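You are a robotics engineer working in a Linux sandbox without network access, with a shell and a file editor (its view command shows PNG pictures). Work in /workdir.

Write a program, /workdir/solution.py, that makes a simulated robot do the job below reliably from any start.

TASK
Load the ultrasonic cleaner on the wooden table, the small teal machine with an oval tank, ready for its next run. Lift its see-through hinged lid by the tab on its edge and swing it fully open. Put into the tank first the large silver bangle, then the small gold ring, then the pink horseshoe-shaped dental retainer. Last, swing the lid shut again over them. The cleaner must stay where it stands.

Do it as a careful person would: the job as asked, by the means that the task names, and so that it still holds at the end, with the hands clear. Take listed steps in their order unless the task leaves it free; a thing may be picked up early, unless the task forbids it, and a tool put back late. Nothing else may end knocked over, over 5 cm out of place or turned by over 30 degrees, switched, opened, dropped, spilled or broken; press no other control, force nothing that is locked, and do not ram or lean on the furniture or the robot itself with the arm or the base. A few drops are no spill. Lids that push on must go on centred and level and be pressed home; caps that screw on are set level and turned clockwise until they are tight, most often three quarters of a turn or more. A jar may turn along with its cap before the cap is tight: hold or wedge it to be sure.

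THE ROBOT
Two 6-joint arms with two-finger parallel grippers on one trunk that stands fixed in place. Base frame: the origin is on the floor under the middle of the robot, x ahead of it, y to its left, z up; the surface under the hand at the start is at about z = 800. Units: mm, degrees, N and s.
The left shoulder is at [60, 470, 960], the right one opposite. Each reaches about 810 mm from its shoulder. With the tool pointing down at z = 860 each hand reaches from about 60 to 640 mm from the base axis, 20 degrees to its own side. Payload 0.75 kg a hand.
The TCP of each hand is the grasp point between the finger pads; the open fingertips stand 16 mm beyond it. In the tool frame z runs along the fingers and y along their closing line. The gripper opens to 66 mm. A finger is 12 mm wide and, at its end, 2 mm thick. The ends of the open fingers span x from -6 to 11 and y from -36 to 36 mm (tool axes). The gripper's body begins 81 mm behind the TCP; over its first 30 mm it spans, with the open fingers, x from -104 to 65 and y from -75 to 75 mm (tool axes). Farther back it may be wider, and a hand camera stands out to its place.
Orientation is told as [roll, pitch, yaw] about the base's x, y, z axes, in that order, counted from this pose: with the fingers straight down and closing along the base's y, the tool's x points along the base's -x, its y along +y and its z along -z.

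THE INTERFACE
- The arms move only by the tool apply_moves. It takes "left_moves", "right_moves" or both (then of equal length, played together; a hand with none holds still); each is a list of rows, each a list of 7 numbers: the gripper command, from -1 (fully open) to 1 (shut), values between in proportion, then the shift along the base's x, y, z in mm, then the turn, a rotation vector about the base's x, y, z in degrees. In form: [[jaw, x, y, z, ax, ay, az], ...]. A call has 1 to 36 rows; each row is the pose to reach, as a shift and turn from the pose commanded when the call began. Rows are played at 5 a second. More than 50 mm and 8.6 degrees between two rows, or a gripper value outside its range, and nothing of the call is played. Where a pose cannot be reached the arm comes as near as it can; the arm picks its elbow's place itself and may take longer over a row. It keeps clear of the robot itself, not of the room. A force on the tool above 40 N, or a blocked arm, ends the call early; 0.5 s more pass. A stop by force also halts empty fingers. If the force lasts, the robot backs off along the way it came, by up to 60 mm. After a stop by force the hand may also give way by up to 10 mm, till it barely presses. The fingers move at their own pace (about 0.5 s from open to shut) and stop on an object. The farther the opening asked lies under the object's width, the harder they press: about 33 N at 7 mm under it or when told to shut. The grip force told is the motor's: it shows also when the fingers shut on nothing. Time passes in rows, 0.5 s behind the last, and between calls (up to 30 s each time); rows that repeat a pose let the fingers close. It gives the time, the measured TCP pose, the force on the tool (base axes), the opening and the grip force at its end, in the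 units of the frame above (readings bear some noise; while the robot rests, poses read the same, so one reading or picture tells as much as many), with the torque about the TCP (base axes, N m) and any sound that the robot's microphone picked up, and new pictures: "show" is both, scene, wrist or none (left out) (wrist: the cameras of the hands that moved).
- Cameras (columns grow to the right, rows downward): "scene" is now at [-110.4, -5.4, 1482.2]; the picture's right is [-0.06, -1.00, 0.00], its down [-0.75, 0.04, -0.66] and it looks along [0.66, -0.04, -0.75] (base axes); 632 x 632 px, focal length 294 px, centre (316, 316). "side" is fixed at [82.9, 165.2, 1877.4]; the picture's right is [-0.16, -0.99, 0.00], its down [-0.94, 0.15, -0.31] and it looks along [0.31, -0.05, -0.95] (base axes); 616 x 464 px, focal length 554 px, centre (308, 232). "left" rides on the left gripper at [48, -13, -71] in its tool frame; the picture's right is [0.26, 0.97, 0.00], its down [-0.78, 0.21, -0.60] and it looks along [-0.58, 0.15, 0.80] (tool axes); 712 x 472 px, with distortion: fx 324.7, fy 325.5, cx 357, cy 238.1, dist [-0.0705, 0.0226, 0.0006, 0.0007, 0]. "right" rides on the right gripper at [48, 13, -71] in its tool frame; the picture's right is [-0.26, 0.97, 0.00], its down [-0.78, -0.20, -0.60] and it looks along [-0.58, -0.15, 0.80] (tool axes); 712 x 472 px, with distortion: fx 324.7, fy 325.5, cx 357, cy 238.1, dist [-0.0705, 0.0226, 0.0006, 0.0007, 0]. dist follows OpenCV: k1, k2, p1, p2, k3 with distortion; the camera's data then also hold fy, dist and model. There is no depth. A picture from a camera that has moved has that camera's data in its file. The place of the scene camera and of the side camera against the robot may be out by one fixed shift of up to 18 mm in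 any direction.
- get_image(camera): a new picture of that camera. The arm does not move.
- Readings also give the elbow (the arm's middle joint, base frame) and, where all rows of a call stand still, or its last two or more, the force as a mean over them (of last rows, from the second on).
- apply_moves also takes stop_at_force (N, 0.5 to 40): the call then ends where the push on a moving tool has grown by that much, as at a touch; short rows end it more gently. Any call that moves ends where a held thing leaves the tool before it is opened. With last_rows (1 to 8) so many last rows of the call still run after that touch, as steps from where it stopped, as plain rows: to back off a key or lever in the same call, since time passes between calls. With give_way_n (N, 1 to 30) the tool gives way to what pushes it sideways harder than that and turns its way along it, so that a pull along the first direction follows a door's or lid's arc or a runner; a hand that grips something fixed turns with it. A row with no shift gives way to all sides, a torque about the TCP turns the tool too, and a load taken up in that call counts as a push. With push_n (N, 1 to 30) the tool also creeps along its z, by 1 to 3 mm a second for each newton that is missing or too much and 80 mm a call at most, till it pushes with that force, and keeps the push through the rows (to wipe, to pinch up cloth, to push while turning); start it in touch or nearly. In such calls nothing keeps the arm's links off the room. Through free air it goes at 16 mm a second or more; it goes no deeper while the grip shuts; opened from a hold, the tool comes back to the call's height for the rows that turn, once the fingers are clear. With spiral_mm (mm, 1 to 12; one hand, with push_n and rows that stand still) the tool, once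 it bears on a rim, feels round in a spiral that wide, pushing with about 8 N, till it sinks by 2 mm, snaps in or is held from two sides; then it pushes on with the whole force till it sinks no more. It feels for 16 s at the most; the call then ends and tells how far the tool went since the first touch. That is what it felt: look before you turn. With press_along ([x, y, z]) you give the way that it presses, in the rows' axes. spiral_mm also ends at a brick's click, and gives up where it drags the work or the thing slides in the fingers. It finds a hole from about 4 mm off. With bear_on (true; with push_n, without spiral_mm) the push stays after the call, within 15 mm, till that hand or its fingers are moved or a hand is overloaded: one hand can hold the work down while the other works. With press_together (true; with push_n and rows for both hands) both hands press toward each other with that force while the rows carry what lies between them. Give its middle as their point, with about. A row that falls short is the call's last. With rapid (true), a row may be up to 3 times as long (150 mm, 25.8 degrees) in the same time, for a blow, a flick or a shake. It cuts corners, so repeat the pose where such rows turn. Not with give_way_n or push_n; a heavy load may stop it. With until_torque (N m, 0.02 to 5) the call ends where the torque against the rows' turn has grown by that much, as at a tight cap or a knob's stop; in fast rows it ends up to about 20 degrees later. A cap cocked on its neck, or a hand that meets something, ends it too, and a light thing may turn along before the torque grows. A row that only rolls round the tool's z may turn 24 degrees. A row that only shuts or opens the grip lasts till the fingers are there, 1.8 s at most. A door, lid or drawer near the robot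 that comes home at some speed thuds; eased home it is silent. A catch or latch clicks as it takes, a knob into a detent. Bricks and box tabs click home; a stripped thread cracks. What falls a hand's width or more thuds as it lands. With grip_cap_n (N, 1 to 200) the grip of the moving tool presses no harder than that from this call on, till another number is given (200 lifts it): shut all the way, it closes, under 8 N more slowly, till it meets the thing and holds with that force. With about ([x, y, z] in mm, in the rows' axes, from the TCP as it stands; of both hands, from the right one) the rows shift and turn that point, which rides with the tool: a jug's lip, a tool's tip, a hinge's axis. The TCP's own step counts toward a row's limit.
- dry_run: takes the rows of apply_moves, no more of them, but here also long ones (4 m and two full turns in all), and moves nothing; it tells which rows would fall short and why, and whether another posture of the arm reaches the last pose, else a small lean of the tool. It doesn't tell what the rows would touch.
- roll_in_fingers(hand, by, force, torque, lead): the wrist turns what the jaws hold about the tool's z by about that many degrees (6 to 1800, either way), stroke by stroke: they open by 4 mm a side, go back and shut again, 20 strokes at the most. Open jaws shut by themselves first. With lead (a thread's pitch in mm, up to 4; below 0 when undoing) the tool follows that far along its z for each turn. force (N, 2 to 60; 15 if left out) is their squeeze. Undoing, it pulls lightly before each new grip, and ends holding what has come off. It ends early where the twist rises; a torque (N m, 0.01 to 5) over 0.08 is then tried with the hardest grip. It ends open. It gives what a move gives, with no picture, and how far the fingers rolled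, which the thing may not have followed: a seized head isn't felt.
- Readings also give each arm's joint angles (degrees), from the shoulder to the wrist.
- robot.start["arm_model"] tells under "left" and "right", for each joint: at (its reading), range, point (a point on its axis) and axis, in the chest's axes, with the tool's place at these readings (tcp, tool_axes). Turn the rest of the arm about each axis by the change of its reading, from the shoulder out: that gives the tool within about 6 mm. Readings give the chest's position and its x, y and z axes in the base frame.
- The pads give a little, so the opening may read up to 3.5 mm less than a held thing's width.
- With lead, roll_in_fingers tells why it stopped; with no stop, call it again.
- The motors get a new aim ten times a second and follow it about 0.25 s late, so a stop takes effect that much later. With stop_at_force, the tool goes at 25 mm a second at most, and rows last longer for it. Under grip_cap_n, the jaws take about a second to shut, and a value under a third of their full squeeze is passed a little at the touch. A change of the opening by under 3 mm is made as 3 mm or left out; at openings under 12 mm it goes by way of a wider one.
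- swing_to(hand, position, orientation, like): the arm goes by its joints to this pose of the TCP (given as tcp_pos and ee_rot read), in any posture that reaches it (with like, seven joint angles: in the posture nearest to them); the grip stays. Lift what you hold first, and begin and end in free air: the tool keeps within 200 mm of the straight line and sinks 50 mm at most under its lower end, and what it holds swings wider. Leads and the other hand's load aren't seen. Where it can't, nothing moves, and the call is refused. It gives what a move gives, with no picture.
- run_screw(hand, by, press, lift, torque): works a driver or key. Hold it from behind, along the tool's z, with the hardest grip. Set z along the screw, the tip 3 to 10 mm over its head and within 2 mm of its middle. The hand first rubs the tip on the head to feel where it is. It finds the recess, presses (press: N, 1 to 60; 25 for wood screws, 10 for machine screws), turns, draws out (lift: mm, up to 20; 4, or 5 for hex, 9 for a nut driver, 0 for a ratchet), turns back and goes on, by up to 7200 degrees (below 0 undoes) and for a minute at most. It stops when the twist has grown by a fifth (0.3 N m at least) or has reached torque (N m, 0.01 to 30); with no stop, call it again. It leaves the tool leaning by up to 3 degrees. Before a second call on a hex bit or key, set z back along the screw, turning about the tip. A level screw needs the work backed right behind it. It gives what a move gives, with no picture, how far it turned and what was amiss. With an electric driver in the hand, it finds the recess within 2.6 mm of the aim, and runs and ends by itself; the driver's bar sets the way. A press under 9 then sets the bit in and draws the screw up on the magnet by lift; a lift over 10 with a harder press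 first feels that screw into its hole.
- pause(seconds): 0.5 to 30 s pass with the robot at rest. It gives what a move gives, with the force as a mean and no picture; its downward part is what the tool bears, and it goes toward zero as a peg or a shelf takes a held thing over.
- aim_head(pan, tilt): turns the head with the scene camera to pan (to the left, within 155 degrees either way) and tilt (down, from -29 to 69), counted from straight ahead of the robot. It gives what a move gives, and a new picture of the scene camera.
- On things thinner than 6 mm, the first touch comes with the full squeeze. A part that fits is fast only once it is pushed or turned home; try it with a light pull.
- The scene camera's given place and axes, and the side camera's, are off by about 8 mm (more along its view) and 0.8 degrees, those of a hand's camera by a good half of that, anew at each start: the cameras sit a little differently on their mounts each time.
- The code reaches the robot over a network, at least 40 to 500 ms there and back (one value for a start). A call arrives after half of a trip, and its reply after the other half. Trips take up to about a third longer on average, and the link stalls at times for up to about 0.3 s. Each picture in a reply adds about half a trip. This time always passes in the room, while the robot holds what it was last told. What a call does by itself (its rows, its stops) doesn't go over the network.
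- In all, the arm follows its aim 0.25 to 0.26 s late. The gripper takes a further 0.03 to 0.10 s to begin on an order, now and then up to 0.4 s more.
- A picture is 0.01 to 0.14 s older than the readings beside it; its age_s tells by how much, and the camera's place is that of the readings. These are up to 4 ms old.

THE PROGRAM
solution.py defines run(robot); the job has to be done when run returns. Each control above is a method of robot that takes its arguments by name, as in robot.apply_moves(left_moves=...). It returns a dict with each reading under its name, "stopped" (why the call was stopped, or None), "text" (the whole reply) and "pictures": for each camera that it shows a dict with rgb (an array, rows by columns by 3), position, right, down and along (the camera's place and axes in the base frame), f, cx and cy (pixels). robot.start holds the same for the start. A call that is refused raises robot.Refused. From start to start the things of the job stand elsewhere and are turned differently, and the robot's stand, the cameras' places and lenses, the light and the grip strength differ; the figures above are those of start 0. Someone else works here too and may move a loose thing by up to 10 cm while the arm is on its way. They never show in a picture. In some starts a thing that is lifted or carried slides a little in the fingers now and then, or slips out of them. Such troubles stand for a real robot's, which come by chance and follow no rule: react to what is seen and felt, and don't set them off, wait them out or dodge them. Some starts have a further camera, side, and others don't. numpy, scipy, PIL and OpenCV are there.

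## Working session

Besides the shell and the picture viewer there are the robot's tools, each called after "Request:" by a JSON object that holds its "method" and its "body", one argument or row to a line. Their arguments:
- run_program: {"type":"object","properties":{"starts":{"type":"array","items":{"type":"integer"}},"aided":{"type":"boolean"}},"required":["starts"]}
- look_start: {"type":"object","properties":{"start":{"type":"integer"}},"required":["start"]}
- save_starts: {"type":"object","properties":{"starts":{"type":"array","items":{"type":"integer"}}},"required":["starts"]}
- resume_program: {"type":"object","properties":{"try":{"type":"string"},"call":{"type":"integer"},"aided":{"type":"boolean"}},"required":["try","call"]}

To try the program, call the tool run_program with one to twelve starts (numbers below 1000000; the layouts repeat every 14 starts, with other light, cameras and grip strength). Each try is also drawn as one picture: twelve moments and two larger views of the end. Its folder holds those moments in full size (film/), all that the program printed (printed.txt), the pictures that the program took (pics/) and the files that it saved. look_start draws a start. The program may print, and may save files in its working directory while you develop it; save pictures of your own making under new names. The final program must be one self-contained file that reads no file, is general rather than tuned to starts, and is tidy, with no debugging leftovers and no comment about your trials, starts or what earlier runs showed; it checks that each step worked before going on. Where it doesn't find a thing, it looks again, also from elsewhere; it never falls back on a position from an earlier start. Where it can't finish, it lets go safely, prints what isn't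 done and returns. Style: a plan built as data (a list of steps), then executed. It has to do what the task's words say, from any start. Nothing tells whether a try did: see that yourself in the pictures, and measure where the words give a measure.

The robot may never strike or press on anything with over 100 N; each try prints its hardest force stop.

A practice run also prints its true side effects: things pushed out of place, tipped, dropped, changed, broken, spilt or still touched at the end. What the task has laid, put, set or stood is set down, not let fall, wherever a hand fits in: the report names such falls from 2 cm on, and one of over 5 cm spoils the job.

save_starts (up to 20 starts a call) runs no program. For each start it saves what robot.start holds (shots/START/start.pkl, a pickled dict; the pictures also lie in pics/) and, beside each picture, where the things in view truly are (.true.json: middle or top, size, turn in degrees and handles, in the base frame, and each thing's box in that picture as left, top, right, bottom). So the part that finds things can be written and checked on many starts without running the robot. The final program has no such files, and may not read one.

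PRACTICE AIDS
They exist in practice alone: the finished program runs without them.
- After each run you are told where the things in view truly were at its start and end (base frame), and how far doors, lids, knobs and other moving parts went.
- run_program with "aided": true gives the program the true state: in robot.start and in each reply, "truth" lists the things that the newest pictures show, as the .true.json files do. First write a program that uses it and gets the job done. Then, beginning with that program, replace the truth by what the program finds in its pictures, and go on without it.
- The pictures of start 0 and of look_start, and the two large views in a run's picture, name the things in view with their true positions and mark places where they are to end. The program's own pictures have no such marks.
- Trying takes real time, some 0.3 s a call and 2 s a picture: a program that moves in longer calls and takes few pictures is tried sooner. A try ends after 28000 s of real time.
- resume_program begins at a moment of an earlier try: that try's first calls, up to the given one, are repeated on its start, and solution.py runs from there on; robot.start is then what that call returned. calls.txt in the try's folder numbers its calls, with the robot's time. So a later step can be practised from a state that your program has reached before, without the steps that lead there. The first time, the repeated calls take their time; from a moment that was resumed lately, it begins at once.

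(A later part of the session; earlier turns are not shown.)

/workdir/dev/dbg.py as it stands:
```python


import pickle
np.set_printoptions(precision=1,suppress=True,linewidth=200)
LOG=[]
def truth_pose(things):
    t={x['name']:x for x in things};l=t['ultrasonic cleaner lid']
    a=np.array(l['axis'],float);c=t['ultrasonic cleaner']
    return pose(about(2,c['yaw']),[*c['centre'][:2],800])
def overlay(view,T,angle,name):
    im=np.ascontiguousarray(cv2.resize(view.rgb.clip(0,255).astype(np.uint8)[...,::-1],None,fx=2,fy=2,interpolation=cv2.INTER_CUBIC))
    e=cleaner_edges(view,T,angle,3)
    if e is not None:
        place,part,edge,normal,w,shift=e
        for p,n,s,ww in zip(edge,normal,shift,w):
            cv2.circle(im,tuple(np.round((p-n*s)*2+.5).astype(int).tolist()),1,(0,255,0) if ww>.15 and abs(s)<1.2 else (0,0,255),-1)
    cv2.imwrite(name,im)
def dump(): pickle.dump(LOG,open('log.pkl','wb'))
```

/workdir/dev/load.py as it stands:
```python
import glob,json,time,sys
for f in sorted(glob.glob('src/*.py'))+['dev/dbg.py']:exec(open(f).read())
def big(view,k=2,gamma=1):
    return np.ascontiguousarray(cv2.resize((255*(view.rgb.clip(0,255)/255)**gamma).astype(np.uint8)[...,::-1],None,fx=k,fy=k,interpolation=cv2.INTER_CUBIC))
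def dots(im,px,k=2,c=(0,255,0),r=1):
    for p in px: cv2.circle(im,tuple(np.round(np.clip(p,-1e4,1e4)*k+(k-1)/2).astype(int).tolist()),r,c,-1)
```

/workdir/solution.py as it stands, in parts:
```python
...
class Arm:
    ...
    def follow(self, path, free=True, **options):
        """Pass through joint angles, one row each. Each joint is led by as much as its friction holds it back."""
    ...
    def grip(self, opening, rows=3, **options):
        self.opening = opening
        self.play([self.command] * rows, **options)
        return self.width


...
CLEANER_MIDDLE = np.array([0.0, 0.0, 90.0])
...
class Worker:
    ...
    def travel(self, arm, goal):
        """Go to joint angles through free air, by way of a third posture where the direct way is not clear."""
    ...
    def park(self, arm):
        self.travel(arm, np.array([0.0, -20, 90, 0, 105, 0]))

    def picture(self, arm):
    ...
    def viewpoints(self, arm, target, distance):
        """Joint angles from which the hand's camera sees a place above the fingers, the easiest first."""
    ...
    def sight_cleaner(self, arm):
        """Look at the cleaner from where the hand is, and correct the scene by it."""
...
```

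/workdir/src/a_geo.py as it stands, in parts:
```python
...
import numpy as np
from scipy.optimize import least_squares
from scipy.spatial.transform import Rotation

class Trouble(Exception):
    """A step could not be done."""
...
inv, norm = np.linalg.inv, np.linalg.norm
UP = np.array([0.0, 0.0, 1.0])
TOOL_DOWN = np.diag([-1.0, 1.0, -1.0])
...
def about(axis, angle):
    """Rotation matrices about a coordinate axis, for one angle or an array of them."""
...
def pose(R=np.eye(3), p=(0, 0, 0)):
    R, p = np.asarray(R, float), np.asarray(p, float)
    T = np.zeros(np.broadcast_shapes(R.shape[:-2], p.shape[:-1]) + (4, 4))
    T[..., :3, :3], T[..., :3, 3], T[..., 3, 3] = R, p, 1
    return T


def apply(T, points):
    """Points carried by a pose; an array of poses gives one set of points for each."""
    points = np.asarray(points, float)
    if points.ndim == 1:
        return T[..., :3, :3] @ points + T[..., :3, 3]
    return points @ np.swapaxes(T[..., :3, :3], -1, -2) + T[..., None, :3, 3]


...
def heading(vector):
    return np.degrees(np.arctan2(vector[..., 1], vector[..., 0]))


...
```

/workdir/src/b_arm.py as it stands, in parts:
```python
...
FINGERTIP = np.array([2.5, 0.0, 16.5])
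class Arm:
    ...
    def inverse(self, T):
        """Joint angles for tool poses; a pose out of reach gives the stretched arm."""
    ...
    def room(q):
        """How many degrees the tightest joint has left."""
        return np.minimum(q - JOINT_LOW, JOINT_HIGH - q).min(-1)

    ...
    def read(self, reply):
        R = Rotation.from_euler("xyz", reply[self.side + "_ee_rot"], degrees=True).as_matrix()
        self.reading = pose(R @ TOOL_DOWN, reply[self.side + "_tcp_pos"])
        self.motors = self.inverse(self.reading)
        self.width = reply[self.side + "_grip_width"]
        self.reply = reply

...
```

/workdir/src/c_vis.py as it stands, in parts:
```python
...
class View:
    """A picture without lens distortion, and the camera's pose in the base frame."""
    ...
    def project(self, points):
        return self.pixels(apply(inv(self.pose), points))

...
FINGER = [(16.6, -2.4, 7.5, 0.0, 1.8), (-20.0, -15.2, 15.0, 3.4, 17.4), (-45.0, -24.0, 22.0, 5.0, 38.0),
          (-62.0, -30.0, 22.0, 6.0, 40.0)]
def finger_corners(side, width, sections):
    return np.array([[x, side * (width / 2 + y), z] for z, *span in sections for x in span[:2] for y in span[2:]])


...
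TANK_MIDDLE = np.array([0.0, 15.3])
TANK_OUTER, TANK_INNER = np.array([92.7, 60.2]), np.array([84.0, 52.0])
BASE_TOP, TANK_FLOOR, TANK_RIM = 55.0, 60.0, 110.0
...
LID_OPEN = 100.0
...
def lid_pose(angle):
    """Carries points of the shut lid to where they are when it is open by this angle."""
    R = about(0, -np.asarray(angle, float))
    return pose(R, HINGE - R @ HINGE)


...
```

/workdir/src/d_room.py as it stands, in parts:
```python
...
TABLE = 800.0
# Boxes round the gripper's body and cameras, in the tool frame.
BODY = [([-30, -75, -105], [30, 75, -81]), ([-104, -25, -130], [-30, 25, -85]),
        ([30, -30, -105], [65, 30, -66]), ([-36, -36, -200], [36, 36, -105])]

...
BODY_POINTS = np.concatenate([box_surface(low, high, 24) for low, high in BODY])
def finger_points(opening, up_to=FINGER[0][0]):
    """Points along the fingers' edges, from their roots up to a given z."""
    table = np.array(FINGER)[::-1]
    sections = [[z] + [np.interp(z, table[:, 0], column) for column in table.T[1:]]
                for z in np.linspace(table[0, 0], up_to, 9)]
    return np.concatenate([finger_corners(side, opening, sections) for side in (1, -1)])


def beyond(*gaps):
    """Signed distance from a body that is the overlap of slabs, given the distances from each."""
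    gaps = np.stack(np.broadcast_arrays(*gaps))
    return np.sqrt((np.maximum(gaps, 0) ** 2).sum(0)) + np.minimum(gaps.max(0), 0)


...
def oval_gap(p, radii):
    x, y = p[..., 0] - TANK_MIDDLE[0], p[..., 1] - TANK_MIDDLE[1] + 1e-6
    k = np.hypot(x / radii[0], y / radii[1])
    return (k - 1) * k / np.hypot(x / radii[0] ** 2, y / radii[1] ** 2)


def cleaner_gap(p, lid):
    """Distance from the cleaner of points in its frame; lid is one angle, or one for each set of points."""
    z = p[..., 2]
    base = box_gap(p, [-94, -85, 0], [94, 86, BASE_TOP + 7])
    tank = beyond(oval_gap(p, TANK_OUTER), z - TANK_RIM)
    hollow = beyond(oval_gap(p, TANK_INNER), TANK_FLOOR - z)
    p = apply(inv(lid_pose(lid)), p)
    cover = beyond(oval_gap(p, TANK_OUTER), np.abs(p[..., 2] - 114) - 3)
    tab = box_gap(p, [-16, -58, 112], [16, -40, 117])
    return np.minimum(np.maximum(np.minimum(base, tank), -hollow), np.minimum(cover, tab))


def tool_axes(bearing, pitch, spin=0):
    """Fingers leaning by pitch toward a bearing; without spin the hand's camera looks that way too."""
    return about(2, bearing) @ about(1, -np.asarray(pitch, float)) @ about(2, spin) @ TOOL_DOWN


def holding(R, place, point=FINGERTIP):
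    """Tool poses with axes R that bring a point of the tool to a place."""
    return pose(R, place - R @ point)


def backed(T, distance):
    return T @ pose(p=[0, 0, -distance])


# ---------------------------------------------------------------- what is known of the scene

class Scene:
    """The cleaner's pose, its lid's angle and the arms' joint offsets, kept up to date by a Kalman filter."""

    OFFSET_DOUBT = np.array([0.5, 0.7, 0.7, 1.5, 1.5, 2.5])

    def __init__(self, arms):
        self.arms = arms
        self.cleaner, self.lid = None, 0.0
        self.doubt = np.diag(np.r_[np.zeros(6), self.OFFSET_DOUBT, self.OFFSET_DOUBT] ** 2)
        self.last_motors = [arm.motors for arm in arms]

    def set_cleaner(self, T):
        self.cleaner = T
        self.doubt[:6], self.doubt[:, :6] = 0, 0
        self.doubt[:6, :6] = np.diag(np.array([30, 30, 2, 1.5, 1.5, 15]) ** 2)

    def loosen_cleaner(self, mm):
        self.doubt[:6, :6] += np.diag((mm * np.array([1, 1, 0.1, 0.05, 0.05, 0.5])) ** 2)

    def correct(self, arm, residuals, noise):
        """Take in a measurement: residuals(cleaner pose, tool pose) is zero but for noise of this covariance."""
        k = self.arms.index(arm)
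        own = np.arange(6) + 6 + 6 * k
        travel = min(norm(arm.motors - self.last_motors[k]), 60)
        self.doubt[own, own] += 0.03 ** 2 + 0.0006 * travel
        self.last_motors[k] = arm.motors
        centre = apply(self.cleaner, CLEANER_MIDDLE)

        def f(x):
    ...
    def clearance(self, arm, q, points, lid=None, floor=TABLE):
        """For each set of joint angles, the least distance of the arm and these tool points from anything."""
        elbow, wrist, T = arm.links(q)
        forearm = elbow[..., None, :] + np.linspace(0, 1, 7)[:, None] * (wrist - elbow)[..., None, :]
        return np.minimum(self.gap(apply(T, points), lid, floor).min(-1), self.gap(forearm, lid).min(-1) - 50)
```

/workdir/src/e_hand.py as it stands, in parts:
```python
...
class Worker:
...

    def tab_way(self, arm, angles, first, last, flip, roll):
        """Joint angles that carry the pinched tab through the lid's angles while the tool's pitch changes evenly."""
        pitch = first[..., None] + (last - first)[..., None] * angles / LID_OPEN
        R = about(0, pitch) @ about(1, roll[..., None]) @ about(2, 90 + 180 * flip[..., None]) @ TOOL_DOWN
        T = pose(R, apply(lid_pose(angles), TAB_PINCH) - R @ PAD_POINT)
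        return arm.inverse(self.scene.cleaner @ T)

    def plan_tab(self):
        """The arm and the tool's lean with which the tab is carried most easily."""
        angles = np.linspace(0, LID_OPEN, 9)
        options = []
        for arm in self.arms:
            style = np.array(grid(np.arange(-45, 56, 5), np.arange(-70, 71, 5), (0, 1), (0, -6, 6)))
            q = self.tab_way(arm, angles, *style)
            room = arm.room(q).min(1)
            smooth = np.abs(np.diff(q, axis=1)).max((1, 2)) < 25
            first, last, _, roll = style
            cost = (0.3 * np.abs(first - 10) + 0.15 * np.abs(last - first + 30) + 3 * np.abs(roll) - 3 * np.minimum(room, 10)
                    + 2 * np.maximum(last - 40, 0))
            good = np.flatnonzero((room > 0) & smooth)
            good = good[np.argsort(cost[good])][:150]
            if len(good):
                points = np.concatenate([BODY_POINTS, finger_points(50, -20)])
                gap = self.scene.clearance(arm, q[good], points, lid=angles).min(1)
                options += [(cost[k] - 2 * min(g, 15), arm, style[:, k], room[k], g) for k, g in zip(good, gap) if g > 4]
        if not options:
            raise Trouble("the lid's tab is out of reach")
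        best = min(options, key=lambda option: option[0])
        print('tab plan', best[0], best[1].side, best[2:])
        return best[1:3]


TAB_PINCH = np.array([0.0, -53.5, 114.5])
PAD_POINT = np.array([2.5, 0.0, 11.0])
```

View /workdir/v/o.png

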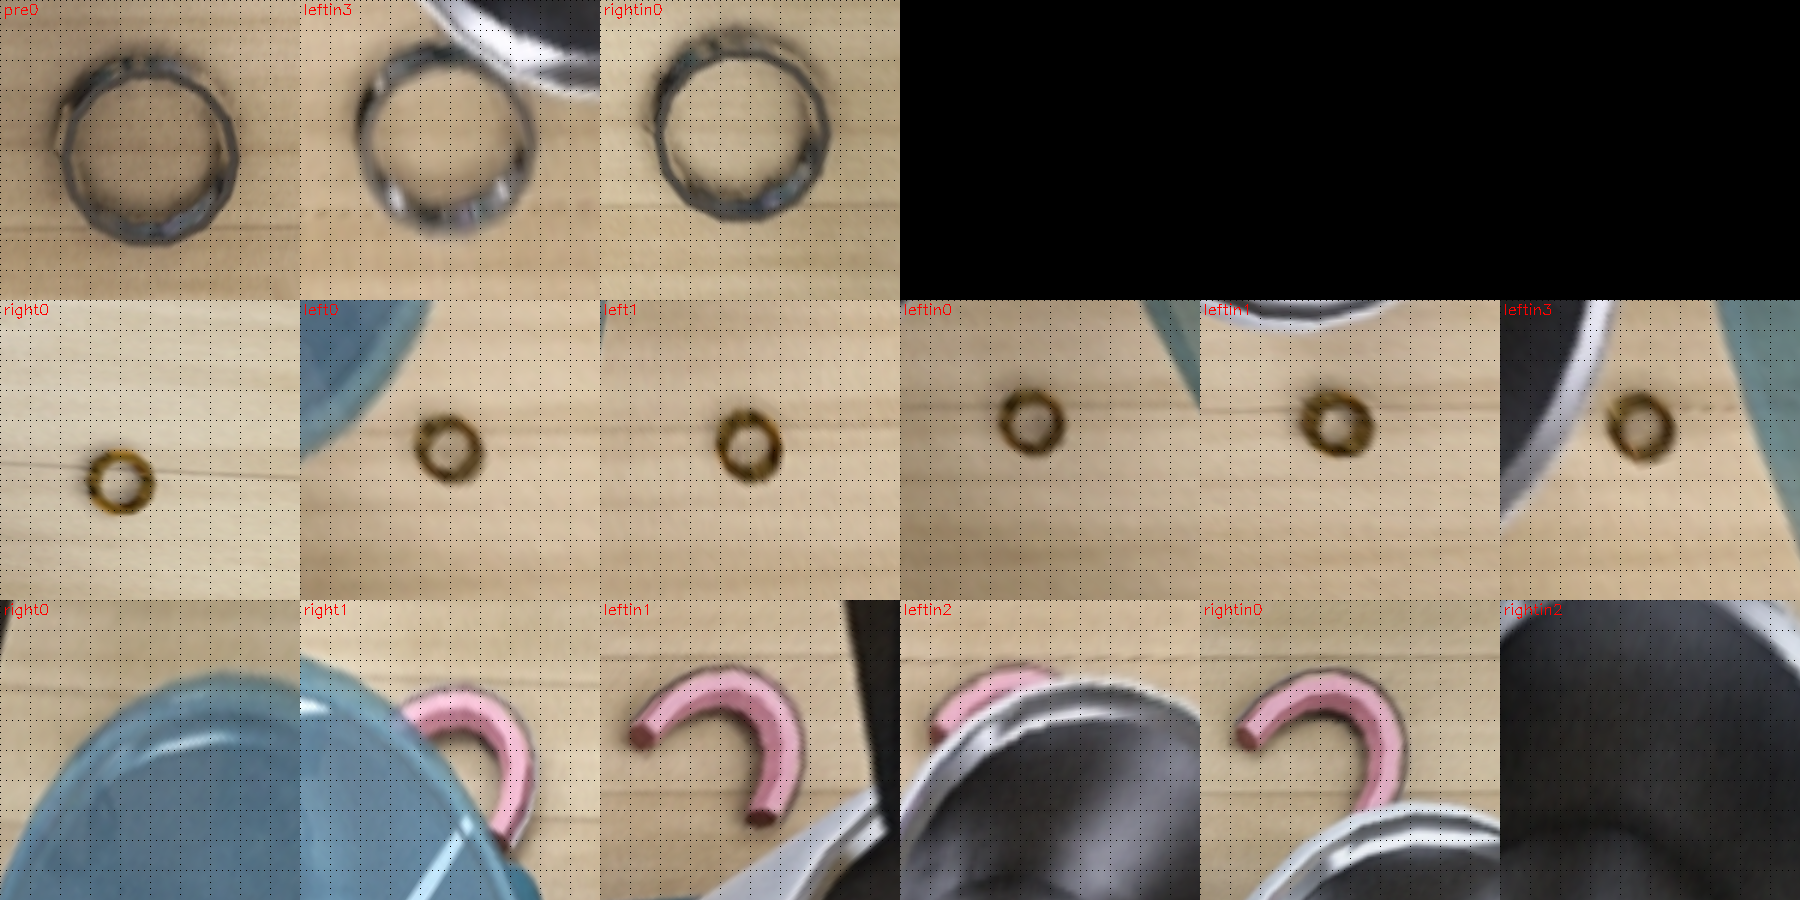

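```bash
cd /workdir; python3 - <<'E'
s=open('src/d_room.py').read()
s=s.replace('''    hollow = beyond(oval_gap(p, TANK_INNER), TANK_FLOOR - z)
''','''    hollow = oval_gap(p, TANK_INNER)
''')
s=s.replace('''"""Distance from the cleaner of points in its frame; lid is one angle, or one for each set of points."""''','''"""Distance of points in the cleaner's frame from all of it but the tank's floor, with the lid at an angle."""''')
s=s.replace('''BODY = [([-30, -75, -105], [30, 75, -81]), ([-104, -25, -130], [-30, 25, -85]),
        ([30, -30, -105], [65, 30, -66]), ([-36, -36, -200], [36, 36, -105])]''','''BODY = [([-26, -75, -100], [26, 75, -78]), ([-104, -25, -132], [-40, 25, -95]),
        ([30, -24, -95], [65, 24, -68]), ([-34, -34, -200], [34, 34, -105])]''')
s=s.replace('''def backed(T, distance):
    return T @ pose(p=[0, 0, -distance])
''','''def backed(T, distance):
    return T @ pose(p=np.multiply.outer(distance, -UP))


def raised(T, height):
    return pose(p=np.multiply.outer(height, UP)) @ T


def short(value, wanted):
    return np.maximum(wanted - value, 0)


def strain(room):
    """The cost of having this many degrees left in the tightest joint."""
    return 1.5 * short(room, 10) + 30 * short(room, 0)


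def squeeze(gap):
    """The cost of passing a thing this closely."""
    return short(gap, 18) + 4 * short(gap, 8) + 30 * short(gap, 3)


def cheapest(cost, ranges, random, count=1500, rounds=6):
    """The cheapest parameters within their ranges and their cost, by sampling ever closer round the best ones."""
    low, high = np.array(ranges, float).T
    x = random.uniform(low, high, (2 * count, len(low)))
    for k in range(rounds + 1):
        costs = cost(x.T)
        order = np.argsort(costs)
        best = x[order[:max(80 >> k, 5)]]
        steps = random.normal(size=(count // 3, len(low))) * (high - low) * 0.08 * 0.7 ** k
        x = np.clip(np.concatenate([best, best[random.integers(len(best), size=len(steps))] + steps]), low, high)
    return best[0], costs[order[0]]
''')
open('src/d_room.py','w').write(s)
E
cat > src/d_things.py <<'E'


# ---------------------------------------------------------------- the things to load

class Thing:
    """A flat ring or arc. Its frame lies under the arc's centre; an open arc bulges toward y."""

    def __init__(self, name, radii, span, wall, height, by_wall):
        self.name, self.radii, self.span = name, np.array(radii), span
        self.wall, self.height, self.by_wall = wall, height, by_wall
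        self.grip_width = wall if by_wall else 2 * radii[0] + wall
        self.grip_range = (0, 360) if span == 360 else (40, span - 40)
        self.wire = self.arc(np.linspace(0, span, 24 if by_wall else 12, endpoint=span < 360))[0]
        self.underside = self.wire * [1, 1, 0]

    def arc(self, angle):
        """Points along the middle of the wall, and the outward directions there."""
        unit = np.stack([np.cos(np.radians(angle)), np.sin(np.radians(angle)), 0 * angle], -1)
        outward = unit / np.r_[self.radii, 1]
        return unit * np.r_[self.radii, 0] + self.height / 2 * UP, outward / norm(outward, axis=-1, keepdims=True)

    def grasp(self, angle, flip, pitch):
        """Tool poses in the thing's frame that close across the wall, the fingertips on the table."""
        place, outward = self.arc(angle)
        R = tool_axes(heading(outward) + np.where(flip > 0, 90, -90), pitch)
        T = holding(R, place * [self.by_wall, self.by_wall, 1], FINGERTIP - self.height / 2 * UP)
        return raised(T, -apply(T, finger_corners(1, 0, FINGER[:1]))[..., 2].min(-1))


BANGLE = Thing("silver bangle", (29.0, 29.0), 360, 4.0, 8.0, by_wall=True)
RING = Thing("gold ring", (9.5, 9.5), 360, 3.0, 5.0, by_wall=False)
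RETAINER = Thing("dental retainer", (24.5, 28.0), 180, 10.0, 10.0, by_wall=True)
THINGS = (BANGLE, RING, RETAINER)
PICK_PLAY, RELEASE_PLAY = 22.0, 11.0
E
cat > src/e_plan.py <<'E'


# ---------------------------------------------------------------- choosing poses

TAB_PINCH = np.array([0.0, -53.5, 114.5])
PAD_POINT = np.array([2.5, 0.0, 11.0])
TAB_OPENING = 52.0
TAB_STYLES = [(-50, 70), (-75, 75), (-1, 1), (-8, 8)]
SET_STYLES = [(-200, 200), (-45, 45), (-30, 30), (-65, 65), (-38, 38)]
TOO_DEAR = 250


def plan_distance(points, others):
    """For each point, how far the nearest of the others is when seen from above."""
    if not len(others):
        return np.full(points.shape[:-1], 1e3)
    return cKDTree(others[:, :2]).query(points[..., :2])[0]


def tips(opening):
    return np.concatenate([finger_corners(side, opening, [FINGER[0], (6.0, -6, 10, 1, 6)]) for side in (1, -1)])


def way_cost(scene, arm, poses, points, lid=None, floor=TABLE - 50):
    """Cost of rows of tool poses, each row one way: by the joints' room and by the clearance."""
    q = arm.inverse(poses)
    cost = strain(arm.room(q).min(1)) + 3 * short(40, np.abs(np.diff(q, axis=1)).max((1, 2)))
    near = cost < 300
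    cost[~near] += 2000
    if near.any():
        cost[near] += squeeze(scene.clearance(arm, q[near], points, lid, floor).min(1))
    return cost


def tab_poses(scene, angles, first, last, flip, roll):
    """Tool poses that carry the pinched tab through the lid's angles while the tool's pitch changes evenly."""
    first, last, flip, roll = [np.asarray(a)[..., None] for a in (first, last, flip, roll)]
    pitch = first + (last - first) * angles / LID_OPEN
    R = about(0, pitch) @ about(1, roll) @ about(2, np.where(flip > 0, 90, -90)) @ TOOL_DOWN
    return scene.cleaner @ holding(R, apply(lid_pose(angles), TAB_PINCH), PAD_POINT)


def tab_cost(scene, arm, style):
    angles = np.linspace(0, LID_OPEN, 6)
    first, last, _, roll = style
    poses = tab_poses(scene, angles, *style)
    poses = np.concatenate([backed(poses[:, :1], 45), poses, backed(poses[:, -1:], 45)], 1)
    points = np.concatenate([BODY_POINTS, finger_points(TAB_OPENING, -20)])
    pivot = np.abs(last - first + LID_OPEN)
    return (way_cost(scene, arm, poses, points, np.r_[0, angles, LID_OPEN]) + 3 * np.abs(roll)
            + 0.3 * pivot + 0.3 * short(25, np.abs(first)) + 0.3 * short(45, last))


def pick_cost(scene, arm, thing, grasps, clutter):
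    """Cost of tool poses that take a thing from where it lies."""
    opening = thing.grip_width + PICK_PLAY
    poses = np.stack([backed(grasps, 70), grasps, raised(grasps, 45)], 1)
    cost = way_cost(scene, arm, poses, np.concatenate([BODY_POINTS, finger_points(opening)]))
    cost += 1.5 * short(apply(grasps, BODY_POINTS)[..., 2].min(1), TABLE + 55)
    cost += 4 * short(plan_distance(apply(grasps, tips(opening)), clutter).min(1), 14)
    return cost + 0.4 * np.degrees(np.arccos(np.clip(-grasps[:, 2, 2], -1, 1)))


def set_poses(scene, arm, thing, held, bearing, pitch, roll, x, y):
    """Tool poses in the cleaner's frame that set a held thing down in the tank, on whatever lies there."""
    outward = heading(-apply(inv(scene.cleaner), arm.shoulder))
    R = about(2, outward + bearing) @ about(1, -pitch) @ about(0, roll) @ TOOL_DOWN
    middle = apply(held, thing.wire.mean(0))
    T = pose(R, np.stack([x, y + TANK_MIDDLE[1], 0 * x], -1) - (R @ middle[..., None])[..., 0])
    low = np.concatenate([apply(T @ held, thing.underside), apply(T, tips(thing.grip_width + RELEASE_PLAY))], -2)
    distance = plan_distance(low, scene.contents()) - thing.wall / 2
    support = TANK_FLOOR + 9 * np.clip((8 - distance) / 3, 0, 1)
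    return raised(T, (support - low[..., 2]).max(-1)), distance.min(-1)


def set_cost(scene, arm, thing, held, style):
    T, distance = set_poses(scene, arm, thing, held, *style)
    poses = scene.cleaner @ backed(T[:, None], np.array([0, 30, 60, 100.0]))
    points = np.concatenate([BODY_POINTS, finger_points(thing.grip_width + RELEASE_PLAY)])
    cost = way_cost(scene, arm, poses, points)
    load = apply(backed(T[:, None], np.array([0, 30, 60.0])) @ held.reshape(-1, 1, 4, 4), thing.underside)
    cost += squeeze(cleaner_gap(load, scene.lid).min((1, 2)) - thing.wall / 2)
    cost += 3 * (load[:, 0, :, 2].mean(1) - TANK_FLOOR) + short(distance, 14)
    if thing is not THINGS[-1]:
        ends = np.array([[-44.0, TANK_MIDDLE[1], 0], [44.0, TANK_MIDDLE[1], 0]])
        free = np.minimum(norm((load[:, 0, :, None] - ends)[..., :2], axis=-1).min(1), plan_distance(ends, scene.contents()))
        cost += 0.8 * short(free.max(1), 46)
    return cost + 0.2 * np.hypot(style[1], style[2])
E
python3 - <<'E'
s=open('src/a_geo.py').read()
s=s.replace("from scipy.optimize import least_squares\n","from scipy.spatial import cKDTree\n")
open('src/a_geo.py','w').write(s)
s=open('src/d_room.py').read()
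s=s.replace("    return pose(R, place - R @ point)","    return pose(R, place - R @ np.asarray(point, float))")
s=s.replace('''        self.last_motors = [arm.motors for arm in arms]
''','''        self.last_motors = [arm.motors for arm in arms]
        self.lying, self.loaded = {}, {}

    def contents(self):
        """Points, in the cleaner's frame, along the things in the tank."""
        return np.concatenate([np.zeros((0, 3))] + [apply(T, thing.wire) for thing, T in self.loaded.items()])
''')
open('src/d_room.py','w').write(s)
s=open('src/e_hand.py').read()
s=s[:s.index("    def tab_way")]
s+='''    def plan_tab(self):
        """The arm and the tool's lean with which the tab is carried most easily."""
        options = [(*cheapest(lambda style: tab_cost(self.scene, arm, style), TAB_STYLES, self.random, 400), arm)
                   for arm in self.arms]
        style, cost, arm = min(options, key=lambda option: option[1])
        print('tab plan', arm.side, style, round(cost))
        if cost > TOO_DEAR:
            raise Trouble("the lid's tab is out of reach")
        return arm, style

    def plan_pick(self, thing, clutter):
        """The arm and the grasp, in the thing's frame, that suit both taking it and setting it down."""
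        scene, place = self.scene, self.scene.lying[thing]
        options = []
        for arm in self.arms:
            def cost(x):
                grasps = thing.grasp(*x[:3])
                style = x[3:] + np.outer([0, 1, 0, 0, 0], x[2])
                total = pick_cost(scene, arm, thing, place @ grasps, clutter)
                near = total < 400
                total[~near] += 4000
                if near.any():
                    total[near] += set_cost(scene, arm, thing, inv(grasps[near]), style[:, near])
                return total

            ranges = [thing.grip_range, (-1, 1), (-45, 45), SET_STYLES[0], (-20, 20), *SET_STYLES[2:]]
            if norm((place[:3, 3] - arm.shoulder)[:2]) < 760:
                options.append((*cheapest(cost, ranges, self.random), arm))
        x, cost, arm = min(options, key=lambda option: option[1], default=(None, np.inf, None))
        print('pick plan', thing.name, arm.side, x, round(cost))
        if cost > 2 * TOO_DEAR:
            raise Trouble("the %s is out of reach" % thing.name)
        return arm, thing.grasp(*x[:3]), x[3:] + [0, x[2], 0, 0, 0]
'''
open('src/f_hand.py','w').write(s)
import os;os.remove('src/e_hand.py')
E
cat >> dev/dbg.py <<'E'
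def truth_thing(things,thing):
    t={x['name']:x for x in things}.get(thing.name)
    if t is None: return None
    T=pose(about(2,t['yaw']),[*t['centre'][:2],TABLE])
    return T@pose(p=[0,-15,0]) if thing is RETAINER else T
E
cat > dev/t_plan.py <<'E'
exec(open('dev/load.py').read())
class R: pass
for s in map(int,sys.argv[1:]):
    r=R();r.start=pickle.load(open(f'shots/{s}/start.pkl','rb'));th=json.load(open(f'shots/{s}/pics/000_side.true.json'))['things']
    w=Worker(r);sc=w.scene;sc.set_cleaner(truth_pose(th))
    t=time.time();print('==',s,end=' ');w.plan_tab();sc.lid=100
    for g in THINGS: sc.lying[g]=truth_thing(th,g)
    for g in THINGS:
        clutter=np.concatenate([np.zeros((0,3))]+[apply(T,o.wire) for o,T in sc.lying.items() if o is not g])
        arm,grasp,style=w.plan_pick(g,clutter);del sc.lying[g]
        T,d=set_poses(sc,arm,g,inv(grasp),*style);sc.loaded[g]=T@inv(grasp)
        q=arm.inverse(sc.cleaner@backed(T,np.array([0,30,60,100.])))
        print('    room %.0f gap %.0f loadgap %.0f drop %.1f dist %.0f'%(arm.room(q).min(),sc.clearance(arm,q,np.concatenate([BODY_POINTS,finger_points(g.grip_width+RELEASE_PLAY)])).min(),cleaner_gap(apply(sc.loaded[g],g.underside),100).min(),apply(sc.loaded[g],g.underside)[:,2].mean()-60,d),q[0])
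    print('   time',round(time.time()-t,1))
E
export OMP_NUM_THREADS=1; (python3 dev/t_plan.py 0 1 2 3 4 5 6 > /tmp/p1.txt 2>&1 &  python3 dev/t_plan.py 7 8 9 10 11 12 13 > /tmp/p2.txt 2>&1; wait); cat /tmp/p1.txt /tmp/p2.txt
```

```text
== 0 tab plan right [31.9 41.5  0.6  0.1] 35
pick plan silver bangle right [ 302.2    1.   -13.9 -200.    -0.1    0.    29.4    5.9] 27
    room 11 gap 9 loadgap 12 drop 0.1 dist 998 [  52.9   45.3   55.8   -5.6   65.9 -156.7]
pick plan gold ring right [ 324.5    0.2  -14.6 -194.9    1.5   15.    33.1    8.1] 45
    room 11 gap 8 loadgap 31 drop 4.5 dist 4 [  54.6   48.2   50.7  -19.    74.3 -156. ]
pick plan dental retainer left [  65.5   -0.4   -1.6 -108.1    1.5    8.1  -28.2   -3.6] 42
    room 10 gap 8 loadgap 15 drop 4.1 dist 6 [  53.8   47.9   49.1    2.6   75.3 -109. ]
   time 6.2
== 1 tab plan right [47.1 62.1 -0.5 -0. ] 46
pick plan silver bangle right [  2.1  -1.  -11.  148.3  -5.3  -4.5 -29.8   6.2] 33
    room 10 gap 12 loadgap 12 drop 3.5 dist 998 [  44.8   54.2   39.2   -4.9   70.3 -148. ]
pick plan gold ring right [ 77.6   0.9  -2.9 144.5  -9.6 -10.1 -11.5   0.2] 59
    room 10 gap 12 loadgap 45 drop 11.3 dist 1 [  44.3   53.4   38.9    1.3   71.8 -146.4]
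pick plan dental retainer left [140.    0.6  17.7  11.1   8.1 -11.8 -19.8  -2.8] 80
    room 9 gap 9 loadgap 29 drop 10.3 dist -4 [45.6 54.7 38.4  9.7 60.2  2.1]
   time 8.7
== 2 tab plan left [32.6 48.2 -0.4  0.1] 38
pick plan silver bangle right [260.4   0.1  16.9 -22.9  12.3   0.5 -19.3  11.7] 63
    room 10 gap 8 loadgap 9 drop 6.1 dist 998 [ 53.1  54.2  41.3 -12.6  57.8  27.4]
pick plan gold ring right [330.2  -0.4  21.1 -29.5   7.5   3.2   5.   20.3] 74
    room 10 gap 10 loadgap 22 drop 10.3 dist 1 [ 53.6  54.1  40.6 -13.1  59.4  33.7]
pick plan dental retainer left [ 120.9   -0.5   -6.6 -125.2    6.4   16.6   28.5  -12.2] 40
    room 14 gap 11 loadgap 21 drop 6.8 dist 9 [  45.5   49.5   46.5   10.2   70.8 -129. ]
   time 7.4
== 3 tab plan left [28.4 60.6  0.   0. ] 46
pick plan silver bangle right [ 28.1   0.3  -2.5 105.8  -4.  -20.   23.4  -3.3] 56
    room 10 gap 12 loadgap 17 drop 10.1 dist 998 [  48.3   53.4   38.2   -0.9   67.4 -106. ]
pick plan gold ring right [238.6  -1.    1.4 -57.   18.5  10.2   5.1  -5.9] 71
    room 10 gap 6 loadgap 37 drop 9.2 dist -1 [ 50.5  53.8  39.7 -12.5  67.8  61. ]
pick plan dental retainer left [140.   -0.3  16.3 -11.7   7.    5.4   4.8  18.7] 72
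    room 10 gap 14 loadgap 19 drop 11.6 dist -4 [ 45.8  54.   39.   -0.7  63.2 -10.7]
   time 8.9
== 4 tab plan left [  1.1 -75.    0.8  -0. ] 7
pick plan silver bangle right [ 164.4   -0.5   -8.  -109.2   -0.7   13.   -26.3    4.3] 42
    room 11 gap 14 loadgap 16 drop 6.5 dist 998 [ 59.8  52.   41.    4.2  71.9 108.6]
pick plan gold ring right [220.1  -0.4  23.4  63.6   7.5  -0.8  -4.1  22.7] 76
    room 10 gap 8 loadgap 20 drop 10.1 dist -0 [ 54.9  54.1  41.2  29.6  74.2 -74.7]
pick plan dental retainer left [108.1  -0.5   3.5  32.4  -9.    7.8  32.2  -0.9] 33
    room 21 gap 9 loadgap 23 drop 6.0 dist 11 [49.5 33.  75.9 -4.  79.8 30.9]
   time 8.6
== 5 tab plan left [-30.8 -75.   -0.1   0. ] 19
pick plan silver bangle right [ 283.3    1.   -16.2 -138.7    6.5    2.6   30.9    2.4] 29
    room 11 gap 12 loadgap 16 drop 3.5 dist 998 [ 49.8  48.7  48.3   4.6  74.1 137.4]
pick plan gold ring right [ 310.5    0.5   -9.9 -136.2   -2.5    4.7   10.8   10.4] 51
    room 15 gap 16 loadgap 32 drop 9.9 dist 1 [ 49.3  48.2  48.4   5.6  71.4 134.5]
pick plan dental retainer left [121.6  -0.3  -7.2 -70.9  10.1  11.  -31.2 -15.5] 53
    room 10 gap 6 loadgap 18 drop 5.1 dist 6 [ 55.1  50.3  44.6  -1.3  73.7 -68.2]
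   time 7.3
== 6 tab plan left [-28.5 -75.    0.1  -0.1] 19
pick plan silver bangle right [ 201.2    0.6  -11.  -138.   -16.1    8.3   -0.9   12.1] 168
    room 3 gap 2 loadgap 11 drop 8.9 dist 998 [ 49.8  59.7  30.9  12.6  63.8 136.8]
pick plan gold ring right [170.5   0.5  23.   14.8   8.8  -9.7   2.1   7.7] 99
    room 7 gap 6 loadgap 35 drop 7.0 dist 2 [52.  57.5 36.1 -3.4 53.4 -8.9]
pick plan dental retainer left [110.6  -1.   22.2 -45.1 -16.5  13.2   7.1 -14.4] 71
    room 11 gap 9 loadgap 21 drop 10.1 dist -3 [ 44.3  50.2  43.7  -5.7  72.8 -42.9]
   time 5.7
== 7 tab plan left [31.2 41.6  0.3  0. ] 35
pick plan silver bangle right [ 99.6   1.   -9.2 105.    0.3 -21.7  20.8  -1.3] 61
    room 11 gap 13 loadgap 19 drop 10.5 dist 998 [  54.3   53.3   38.7   -3.3   64.8 -104.8]
pick plan gold ring right [174.2  -0.9  21.3 -47.6  -3.8   5.9  21.5  -5.2] 87
    room 10 gap 3 loadgap 38 drop 7.0 dist -1 [55.7 54.2 38.2 -9.9 72.  51. ]
pick plan dental retainer left [ 140.    -0.7   -2.3 -200.    -7.1    1.6  -28.4   -2. ] 50
    room 10 gap 13 loadgap 26 drop 8.6 dist -1 [ 43.5  47.4  49.4   5.3  75.3 156.1]
   time 5.9
== 8 tab plan left [-35.  -75.   -0.4   0.1] 24
pick plan silver bangle right [119.7  -0.3  -2.  -80.4   1.   20.5 -27.2  -7.7] 56
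    room 9 gap 11 loadgap 11 drop 10.2 dist 998 [46.4 53.9 37.1  5.5 69.2 77.1]
pick plan gold ring right [ 93.1  -0.5   0.7 -83.3  -1.6  19.   -4.8 -19.7] 71
    room 9 gap 7 loadgap 22 drop 10.9 dist 0 [47.  54.8 36.8  3.8 69.8 80.7]
pick plan dental retainer left [ 89.7   0.1  -4.4  80.8  -4.5 -16.1   1.6  -3.6] 63
    room 12 gap 10 loadgap 26 drop 10.6 dist -3 [43.2 50.9 43.6 12.5 71.8 76.2]
   time 5.9
== 9 tab plan left [  2.5 -75.    0.9   0. ] 7
pick plan silver bangle right [154.    0.    8.   29.2  18.7 -26.1  24.5   9.3] 71
    room 9 gap 13 loadgap 11 drop 14.9 dist 998 [ 60.4  54.8  39.4 -14.4  51.6 -16.7]
pick plan gold ring right [  8.3  -0.2  21.5  28.7   4.  -19.4  29.9   4.2] 67
    room 9 gap 8 loadgap 37 drop 8.1 dist 1 [ 60.3  55.3  39.7  -7.3  54.1 -20.9]
pick plan dental retainer left [ 78.4   0.3 -16.8 -45.2   8.8 -12.1 -28.9   1.8] 39
    room 11 gap 12 loadgap 23 drop 6.4 dist 14 [ 49.3  36.2  70.8   3.2  87.2 -44. ]
   time 6.8
== 10 tab plan left [-28.9 -75.   -0.3  -0. ] 17
pick plan silver bangle right [ 336.9    0.2  -25.9 -158.9    1.1    2.    16.6   11.6] 52
    room 9 gap 8 loadgap 10 drop 1.2 dist 998 [ 50.9  55.4  39.1   7.3  61.7 158. ]
pick plan gold ring right [ 109.4    0.3   -7.7 -149.4  -18.4   15.1   20.4   14.8] 57
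    room 11 gap 8 loadgap 26 drop 5.7 dist 4 [ 50.8  53.3  44.   -1.   52.8 154.1]
pick plan dental retainer left [125.7  -0.2  11.8 -70.7 -14.4  13.4 -11.2 -11.5] 60
    room 10 gap 9 loadgap 29 drop 8.6 dist -3 [ 49.3  49.3  45.6  -7.6  73.7 -67.2]
   time 7.3
== 11 tab plan left [-19.2 -75.    0.4   0. ] 13
pick plan silver bangle right [ 177.1   -0.6  -13.2 -105.8    3.1   20.7  -23.4   -0.7] 63
    room 10 gap 12 loadgap 19 drop 10.1 dist 998 [ 50.2  53.9  37.6   4.6  65.9 105. ]
pick plan gold ring right [  85.1   -0.5  -12.6 -114.9    0.5   14.4   -5.3   -6.9] 88
    room 3 gap 6 loadgap 36 drop 9.2 dist -0 [ 50.7  57.9  31.    5.1  73.1 114.5]
pick plan dental retainer left [108.5   0.4  11.3  55.4 -10.3 -10.6  21.7  -6.8] 61
    room 19 gap 8 loadgap 17 drop 7.1 dist -3 [42.2 44.6 54.9  6.  71.6 50.3]
   time 7.0
== 12 tab plan left [35.5 40.7 -0.3  0. ] 35
pick plan silver bangle right [186.7   0.2  -6.6 139.9   1.4  -2.   32.1   3.5] 21
    room 10 gap 11 loadgap 14 drop 1.2 dist 998 [  57.3   47.    51.2   -1.8   76.5 -140. ]
pick plan gold ring right [ 64.   -1.    2.7 125.3  -7.1 -11.3 -38.    2.6] 47
    room 10 gap 9 loadgap 34 drop 3.7 dist 16 [  57.8   50.9   44.2    3.    73.1 -126.2]
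pick plan dental retainer left [  55.2    1.    -7.3 -113.6   -0.5    0.7    9.5   -4.1] 54
    room 19 gap 14 loadgap 26 drop 9.2 dist -4 [  57.1   41.6   60.    -7.2   74.9 -110.9]
   time 7.5
== 13 tab plan left [-11.8 -75.    0.5   0. ] 11
pick plan silver bangle right [ 103.3   -0.5  -12.2 -153.     2.5    9.1  -23.5    5. ] 39
    room 10 gap 14 loadgap 16 drop 4.7 dist 998 [ 58.   51.   43.2  -4.4  73.2 156.4]
pick plan gold ring right [  96.8    0.9   -1.7 -146.2  -12.1    0.8  -21.7   13.7] 53
    room 11 gap 8 loadgap 27 drop 7.4 dist 2 [ 56.9  50.7  44.4   7.1  73.  145.7]
pick plan dental retainer left [100.   -0.2  10.8 -33.9  -9.8  10.7  30.2  -7. ] 47
    room 19 gap 8 loadgap 23 drop 7.5 dist 11 [ 51.7  43.3  57.1  -8.7  72.9 -32.5]
   time 7.2
```

```bash
cd /workdir; cat > dev/e4.py <<'E'
def run(robot):
    w=Worker(robot);sc=w.scene
    sc.set_cleaner(truth_pose(robot.start['truth']))
    try:
        for a in w.arms: w.park(a)
        for a in w.arms[::-1]:
            qs=w.viewpoints(a,apply(sc.cleaner,CLEANER_MIDDLE),260)
            w.travel(a,qs[0]);w.sight_cleaner(a)
            q=w.viewpoints(a,apply(sc.cleaner,CLEANER_MIDDLE),220)[:60]
            w.travel(a,q[np.argmax(norm(q-qs[0],axis=1))]);w.sight_cleaner(a)
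            w.park(a)
        L,Rr=w.arms
        Rr.grip(10)
        P=np.array([290,-90,1100.])
        w.travel(Rr,Rr.inverse(pose(tool_axes(55,0,0),P)))
        R=tool_axes(-75,65,0);sight=np.array([-0.36,0.09,0.93])
        w.travel(L,L.inverse(holding(R,P+[0,0,40],[48,-13,-71]+260*sight)))
        print(L.joints)
        for sp in (-140,-110,-80,-50,-20,10,40,70,100,130,160):
            Rr.follow(np.linspace(Rr.joints,Rr.inverse(pose(tool_axes(55,0,sp),P)),12)[1:])
            w.picture(L);LOG.append(dict(L.reply,tag='body',hand='left',mount=L.mount,tool=L.pose,other=Rr.pose,ow=Rr.width))
        w.park(L);w.park(Rr)
        for q3 in (50,44,40,36,32,28,24,20,24,28,32,36,40,44,50):
            ok=Rr.follow(np.linspace(Rr.joints,[25,50-q3/2,q3,0,70,0],5 if q3<50 else 14)[1:])
            print(q3,ok,Rr.reply['stopped'],Rr.reply['right_wrist_force'],round(norm(Rr.reply['right_wrist_force'])),Rr.joints)
    finally: dump()
E
cat src/*.py dev/dbg.py dev/e4.py > solution.py
```

```text
(no output)
```

Request:
{"method": "run_program", "body": {
  "starts": [12],
  "aided": true
}}

```text
start 12: the program ran to its end; ended at 152 s after 64 calls; force stops 0; side effects: none; picture: runs/007_start12/film.png
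truly, at the start (base frame, mm): ultrasonic cleaner lid middle [379.0, 17.0, 914.0], turned to -0.0 degrees (shut 0.0, open 100.0); silver bangle middle [379.0, -221.0, 803.0], turned 179.0 degrees; ultrasonic cleaner middle [366.0, 15.0, 855.0], turned -84.0 degrees; gold ring middle [523.0, -162.0, 802.0], turned -33.0 degrees; dental retainer middle [410.0, 182.0, 805.0], turned -34.0 degrees; ultrasonic start button middle [307.0, -37.0, 859.0], slid to -0.0 (shut 0.0, open 4.0)
truly, at the end (base frame, mm): ultrasonic cleaner lid middle [379.0, 17.0, 914.0], turned to -0.0 degrees (shut 0.0, open 100.0); silver bangle middle [379.0, -221.0, 803.0], turned 179.0 degrees; ultrasonic cleaner middle [366.0, 15.0, 855.0], turned -84.0 degrees; gold ring middle [523.0, -162.0, 802.0], turned -33.0 degrees; dental retainer middle [410.0, 182.0, 805.0], turned -34.0 degrees; ultrasonic cleaner cord middle [562.0, -50.0, 809.0]; ultrasonic cleaner plug middle [661.0, -28.0, 820.0], turned -3.0 degrees; ultrasonic start button middle [307.0, -37.0, 859.0], slid to -0.0 (shut 0.0, open 4.0)
truly, parts that move: ultrasonic cleaner lid turns from 0 (shut) to 100 (open) degrees: -0 at the start, -0 to -0 on the way, -0 at the end; ultrasonic start button slides from 0 (shut) to 4 (open) mm: -0 at the start, -0 to -0 on the way, -0 at the end
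mount right 0.9662965815118019 [ 5.  -1.9 -3.7] [ 0.3  0.1 -0.1]
sight right share 0.96 n 375 lid 0.0 0.96 [ 0.2 -0.9  0.1] [-1.1  1.  -3. ]
sight right share 0.86 n 269 lid -0.2 0.83 [-2.2 -1.8  1.6] [-0.3 -0.4  0.2]
mount left 0.9662938672442769 [  0.6  -2.3 -14.5] [ 0.1  0.  -0.1]
sight left share 0.94 n 364 lid -0.3 0.93 [ 8.2 -4.1  2.9] [ 0.4 -2.2  4.2]
sight left share 0.70 n 203 lid 0.0 0.68 [ 0.6 -1.5 -0.6] [-0.3 -0.5  0.7]
[ 60.7 -18.9 112.   32.3  28.9 -35.4]
50 True None [-16.7, -9.5, -8.3] 21 [26.  24.9 50.3 -0.8 69.1  0.4]
44 True None [-23.2, -9.2, -12.8] 28 [24.6 28.9 42.7  1.1 71.1 -0.5]
40 True None [-20.4, -10.3, -10.5] 25 [25.2 29.7 40.8 -0.7 69.1  0.2]
36 True None [-24.9, -9.6, -14.8] 31 [24.9 32.4 35.3 -0.1 70.2  0.2]
32 True None [-23.8, -11.9, -15.4] 31 [25.1 34.4 31.4  0.2 69.9 -0.1]
28 True None [-17.4, -8.3, -8.1] 21 [24.9 35.6 28.9 -0.1 69.8  0.2]
24 True None [-21.4, -10.4, -13.0] 27 [24.9 38.1 23.9  0.2 70.  -0.1]
20 True None [-15.3, -6.2, -7.6] 18 [25.  40.3 19.2  0.2 70.5 -0.1]
24 True None [3.4, 2.3, -4.9] 6 [24.9 38.3 26.1 -0.1 69.6  0.2]
28 True None [1.5, 1.0, -8.0] 8 [24.9 37.3 26.4  0.1 71.1  0.1]
32 True None [21.7, 10.3, 8.2] 25 [24.9 32.9 33.5  0.1 69.1 -0.2]
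36 True None [27.0, 12.8, 11.9] 32 [25.  31.6 36.7 -0.1 69.6 -0.2]
40 True None [12.8, 5.1, 1.4] 14 [25.  30.  40.1  0.2 70.  -0. ]
44 True None [16.0, 7.7, 3.7] 18 [25.  28.1 43.9 -0.1 69.9  0.1]
50 True None [24.8, 11.3, 11.1] 29 [24.9 24.7 50.1  0.1 70.2 -0. ]
```

```bash
cd /workdir; cat > /tmp/a.py <<'E'
exec(open('dev/load.py').read())
L=pickle.load(open('runs/007_start12/log.pkl','rb'))
out=[]
for d in L:
    if d['tag']=='body':
        v=View(d['pictures']['left']);v.pose=d['tool']@d['mount'];im=big(v,3,.5)
        dots(im,v.project(apply(d['other'],BODY_POINTS)),3,(0,255,0),1);dots(im,v.project(apply(d['other'],finger_points(d['ow']))),3,(0,0,255),2)
        c=(v.project(apply(d['other'],[0,0,-50]))*3).astype(int)
        out.append(np.pad(im,((300,300),(240,240),(0,0)))[c[1]:c[1]+640,c[0]:c[0]+480])
out.append(out[0]*0)
cv2.imwrite('v/body2.png',np.vstack([np.hstack(out[i:i+4]) for i in (0,4,8)]))
E
python3 /tmp/a.py
```

```text
(no output)
```

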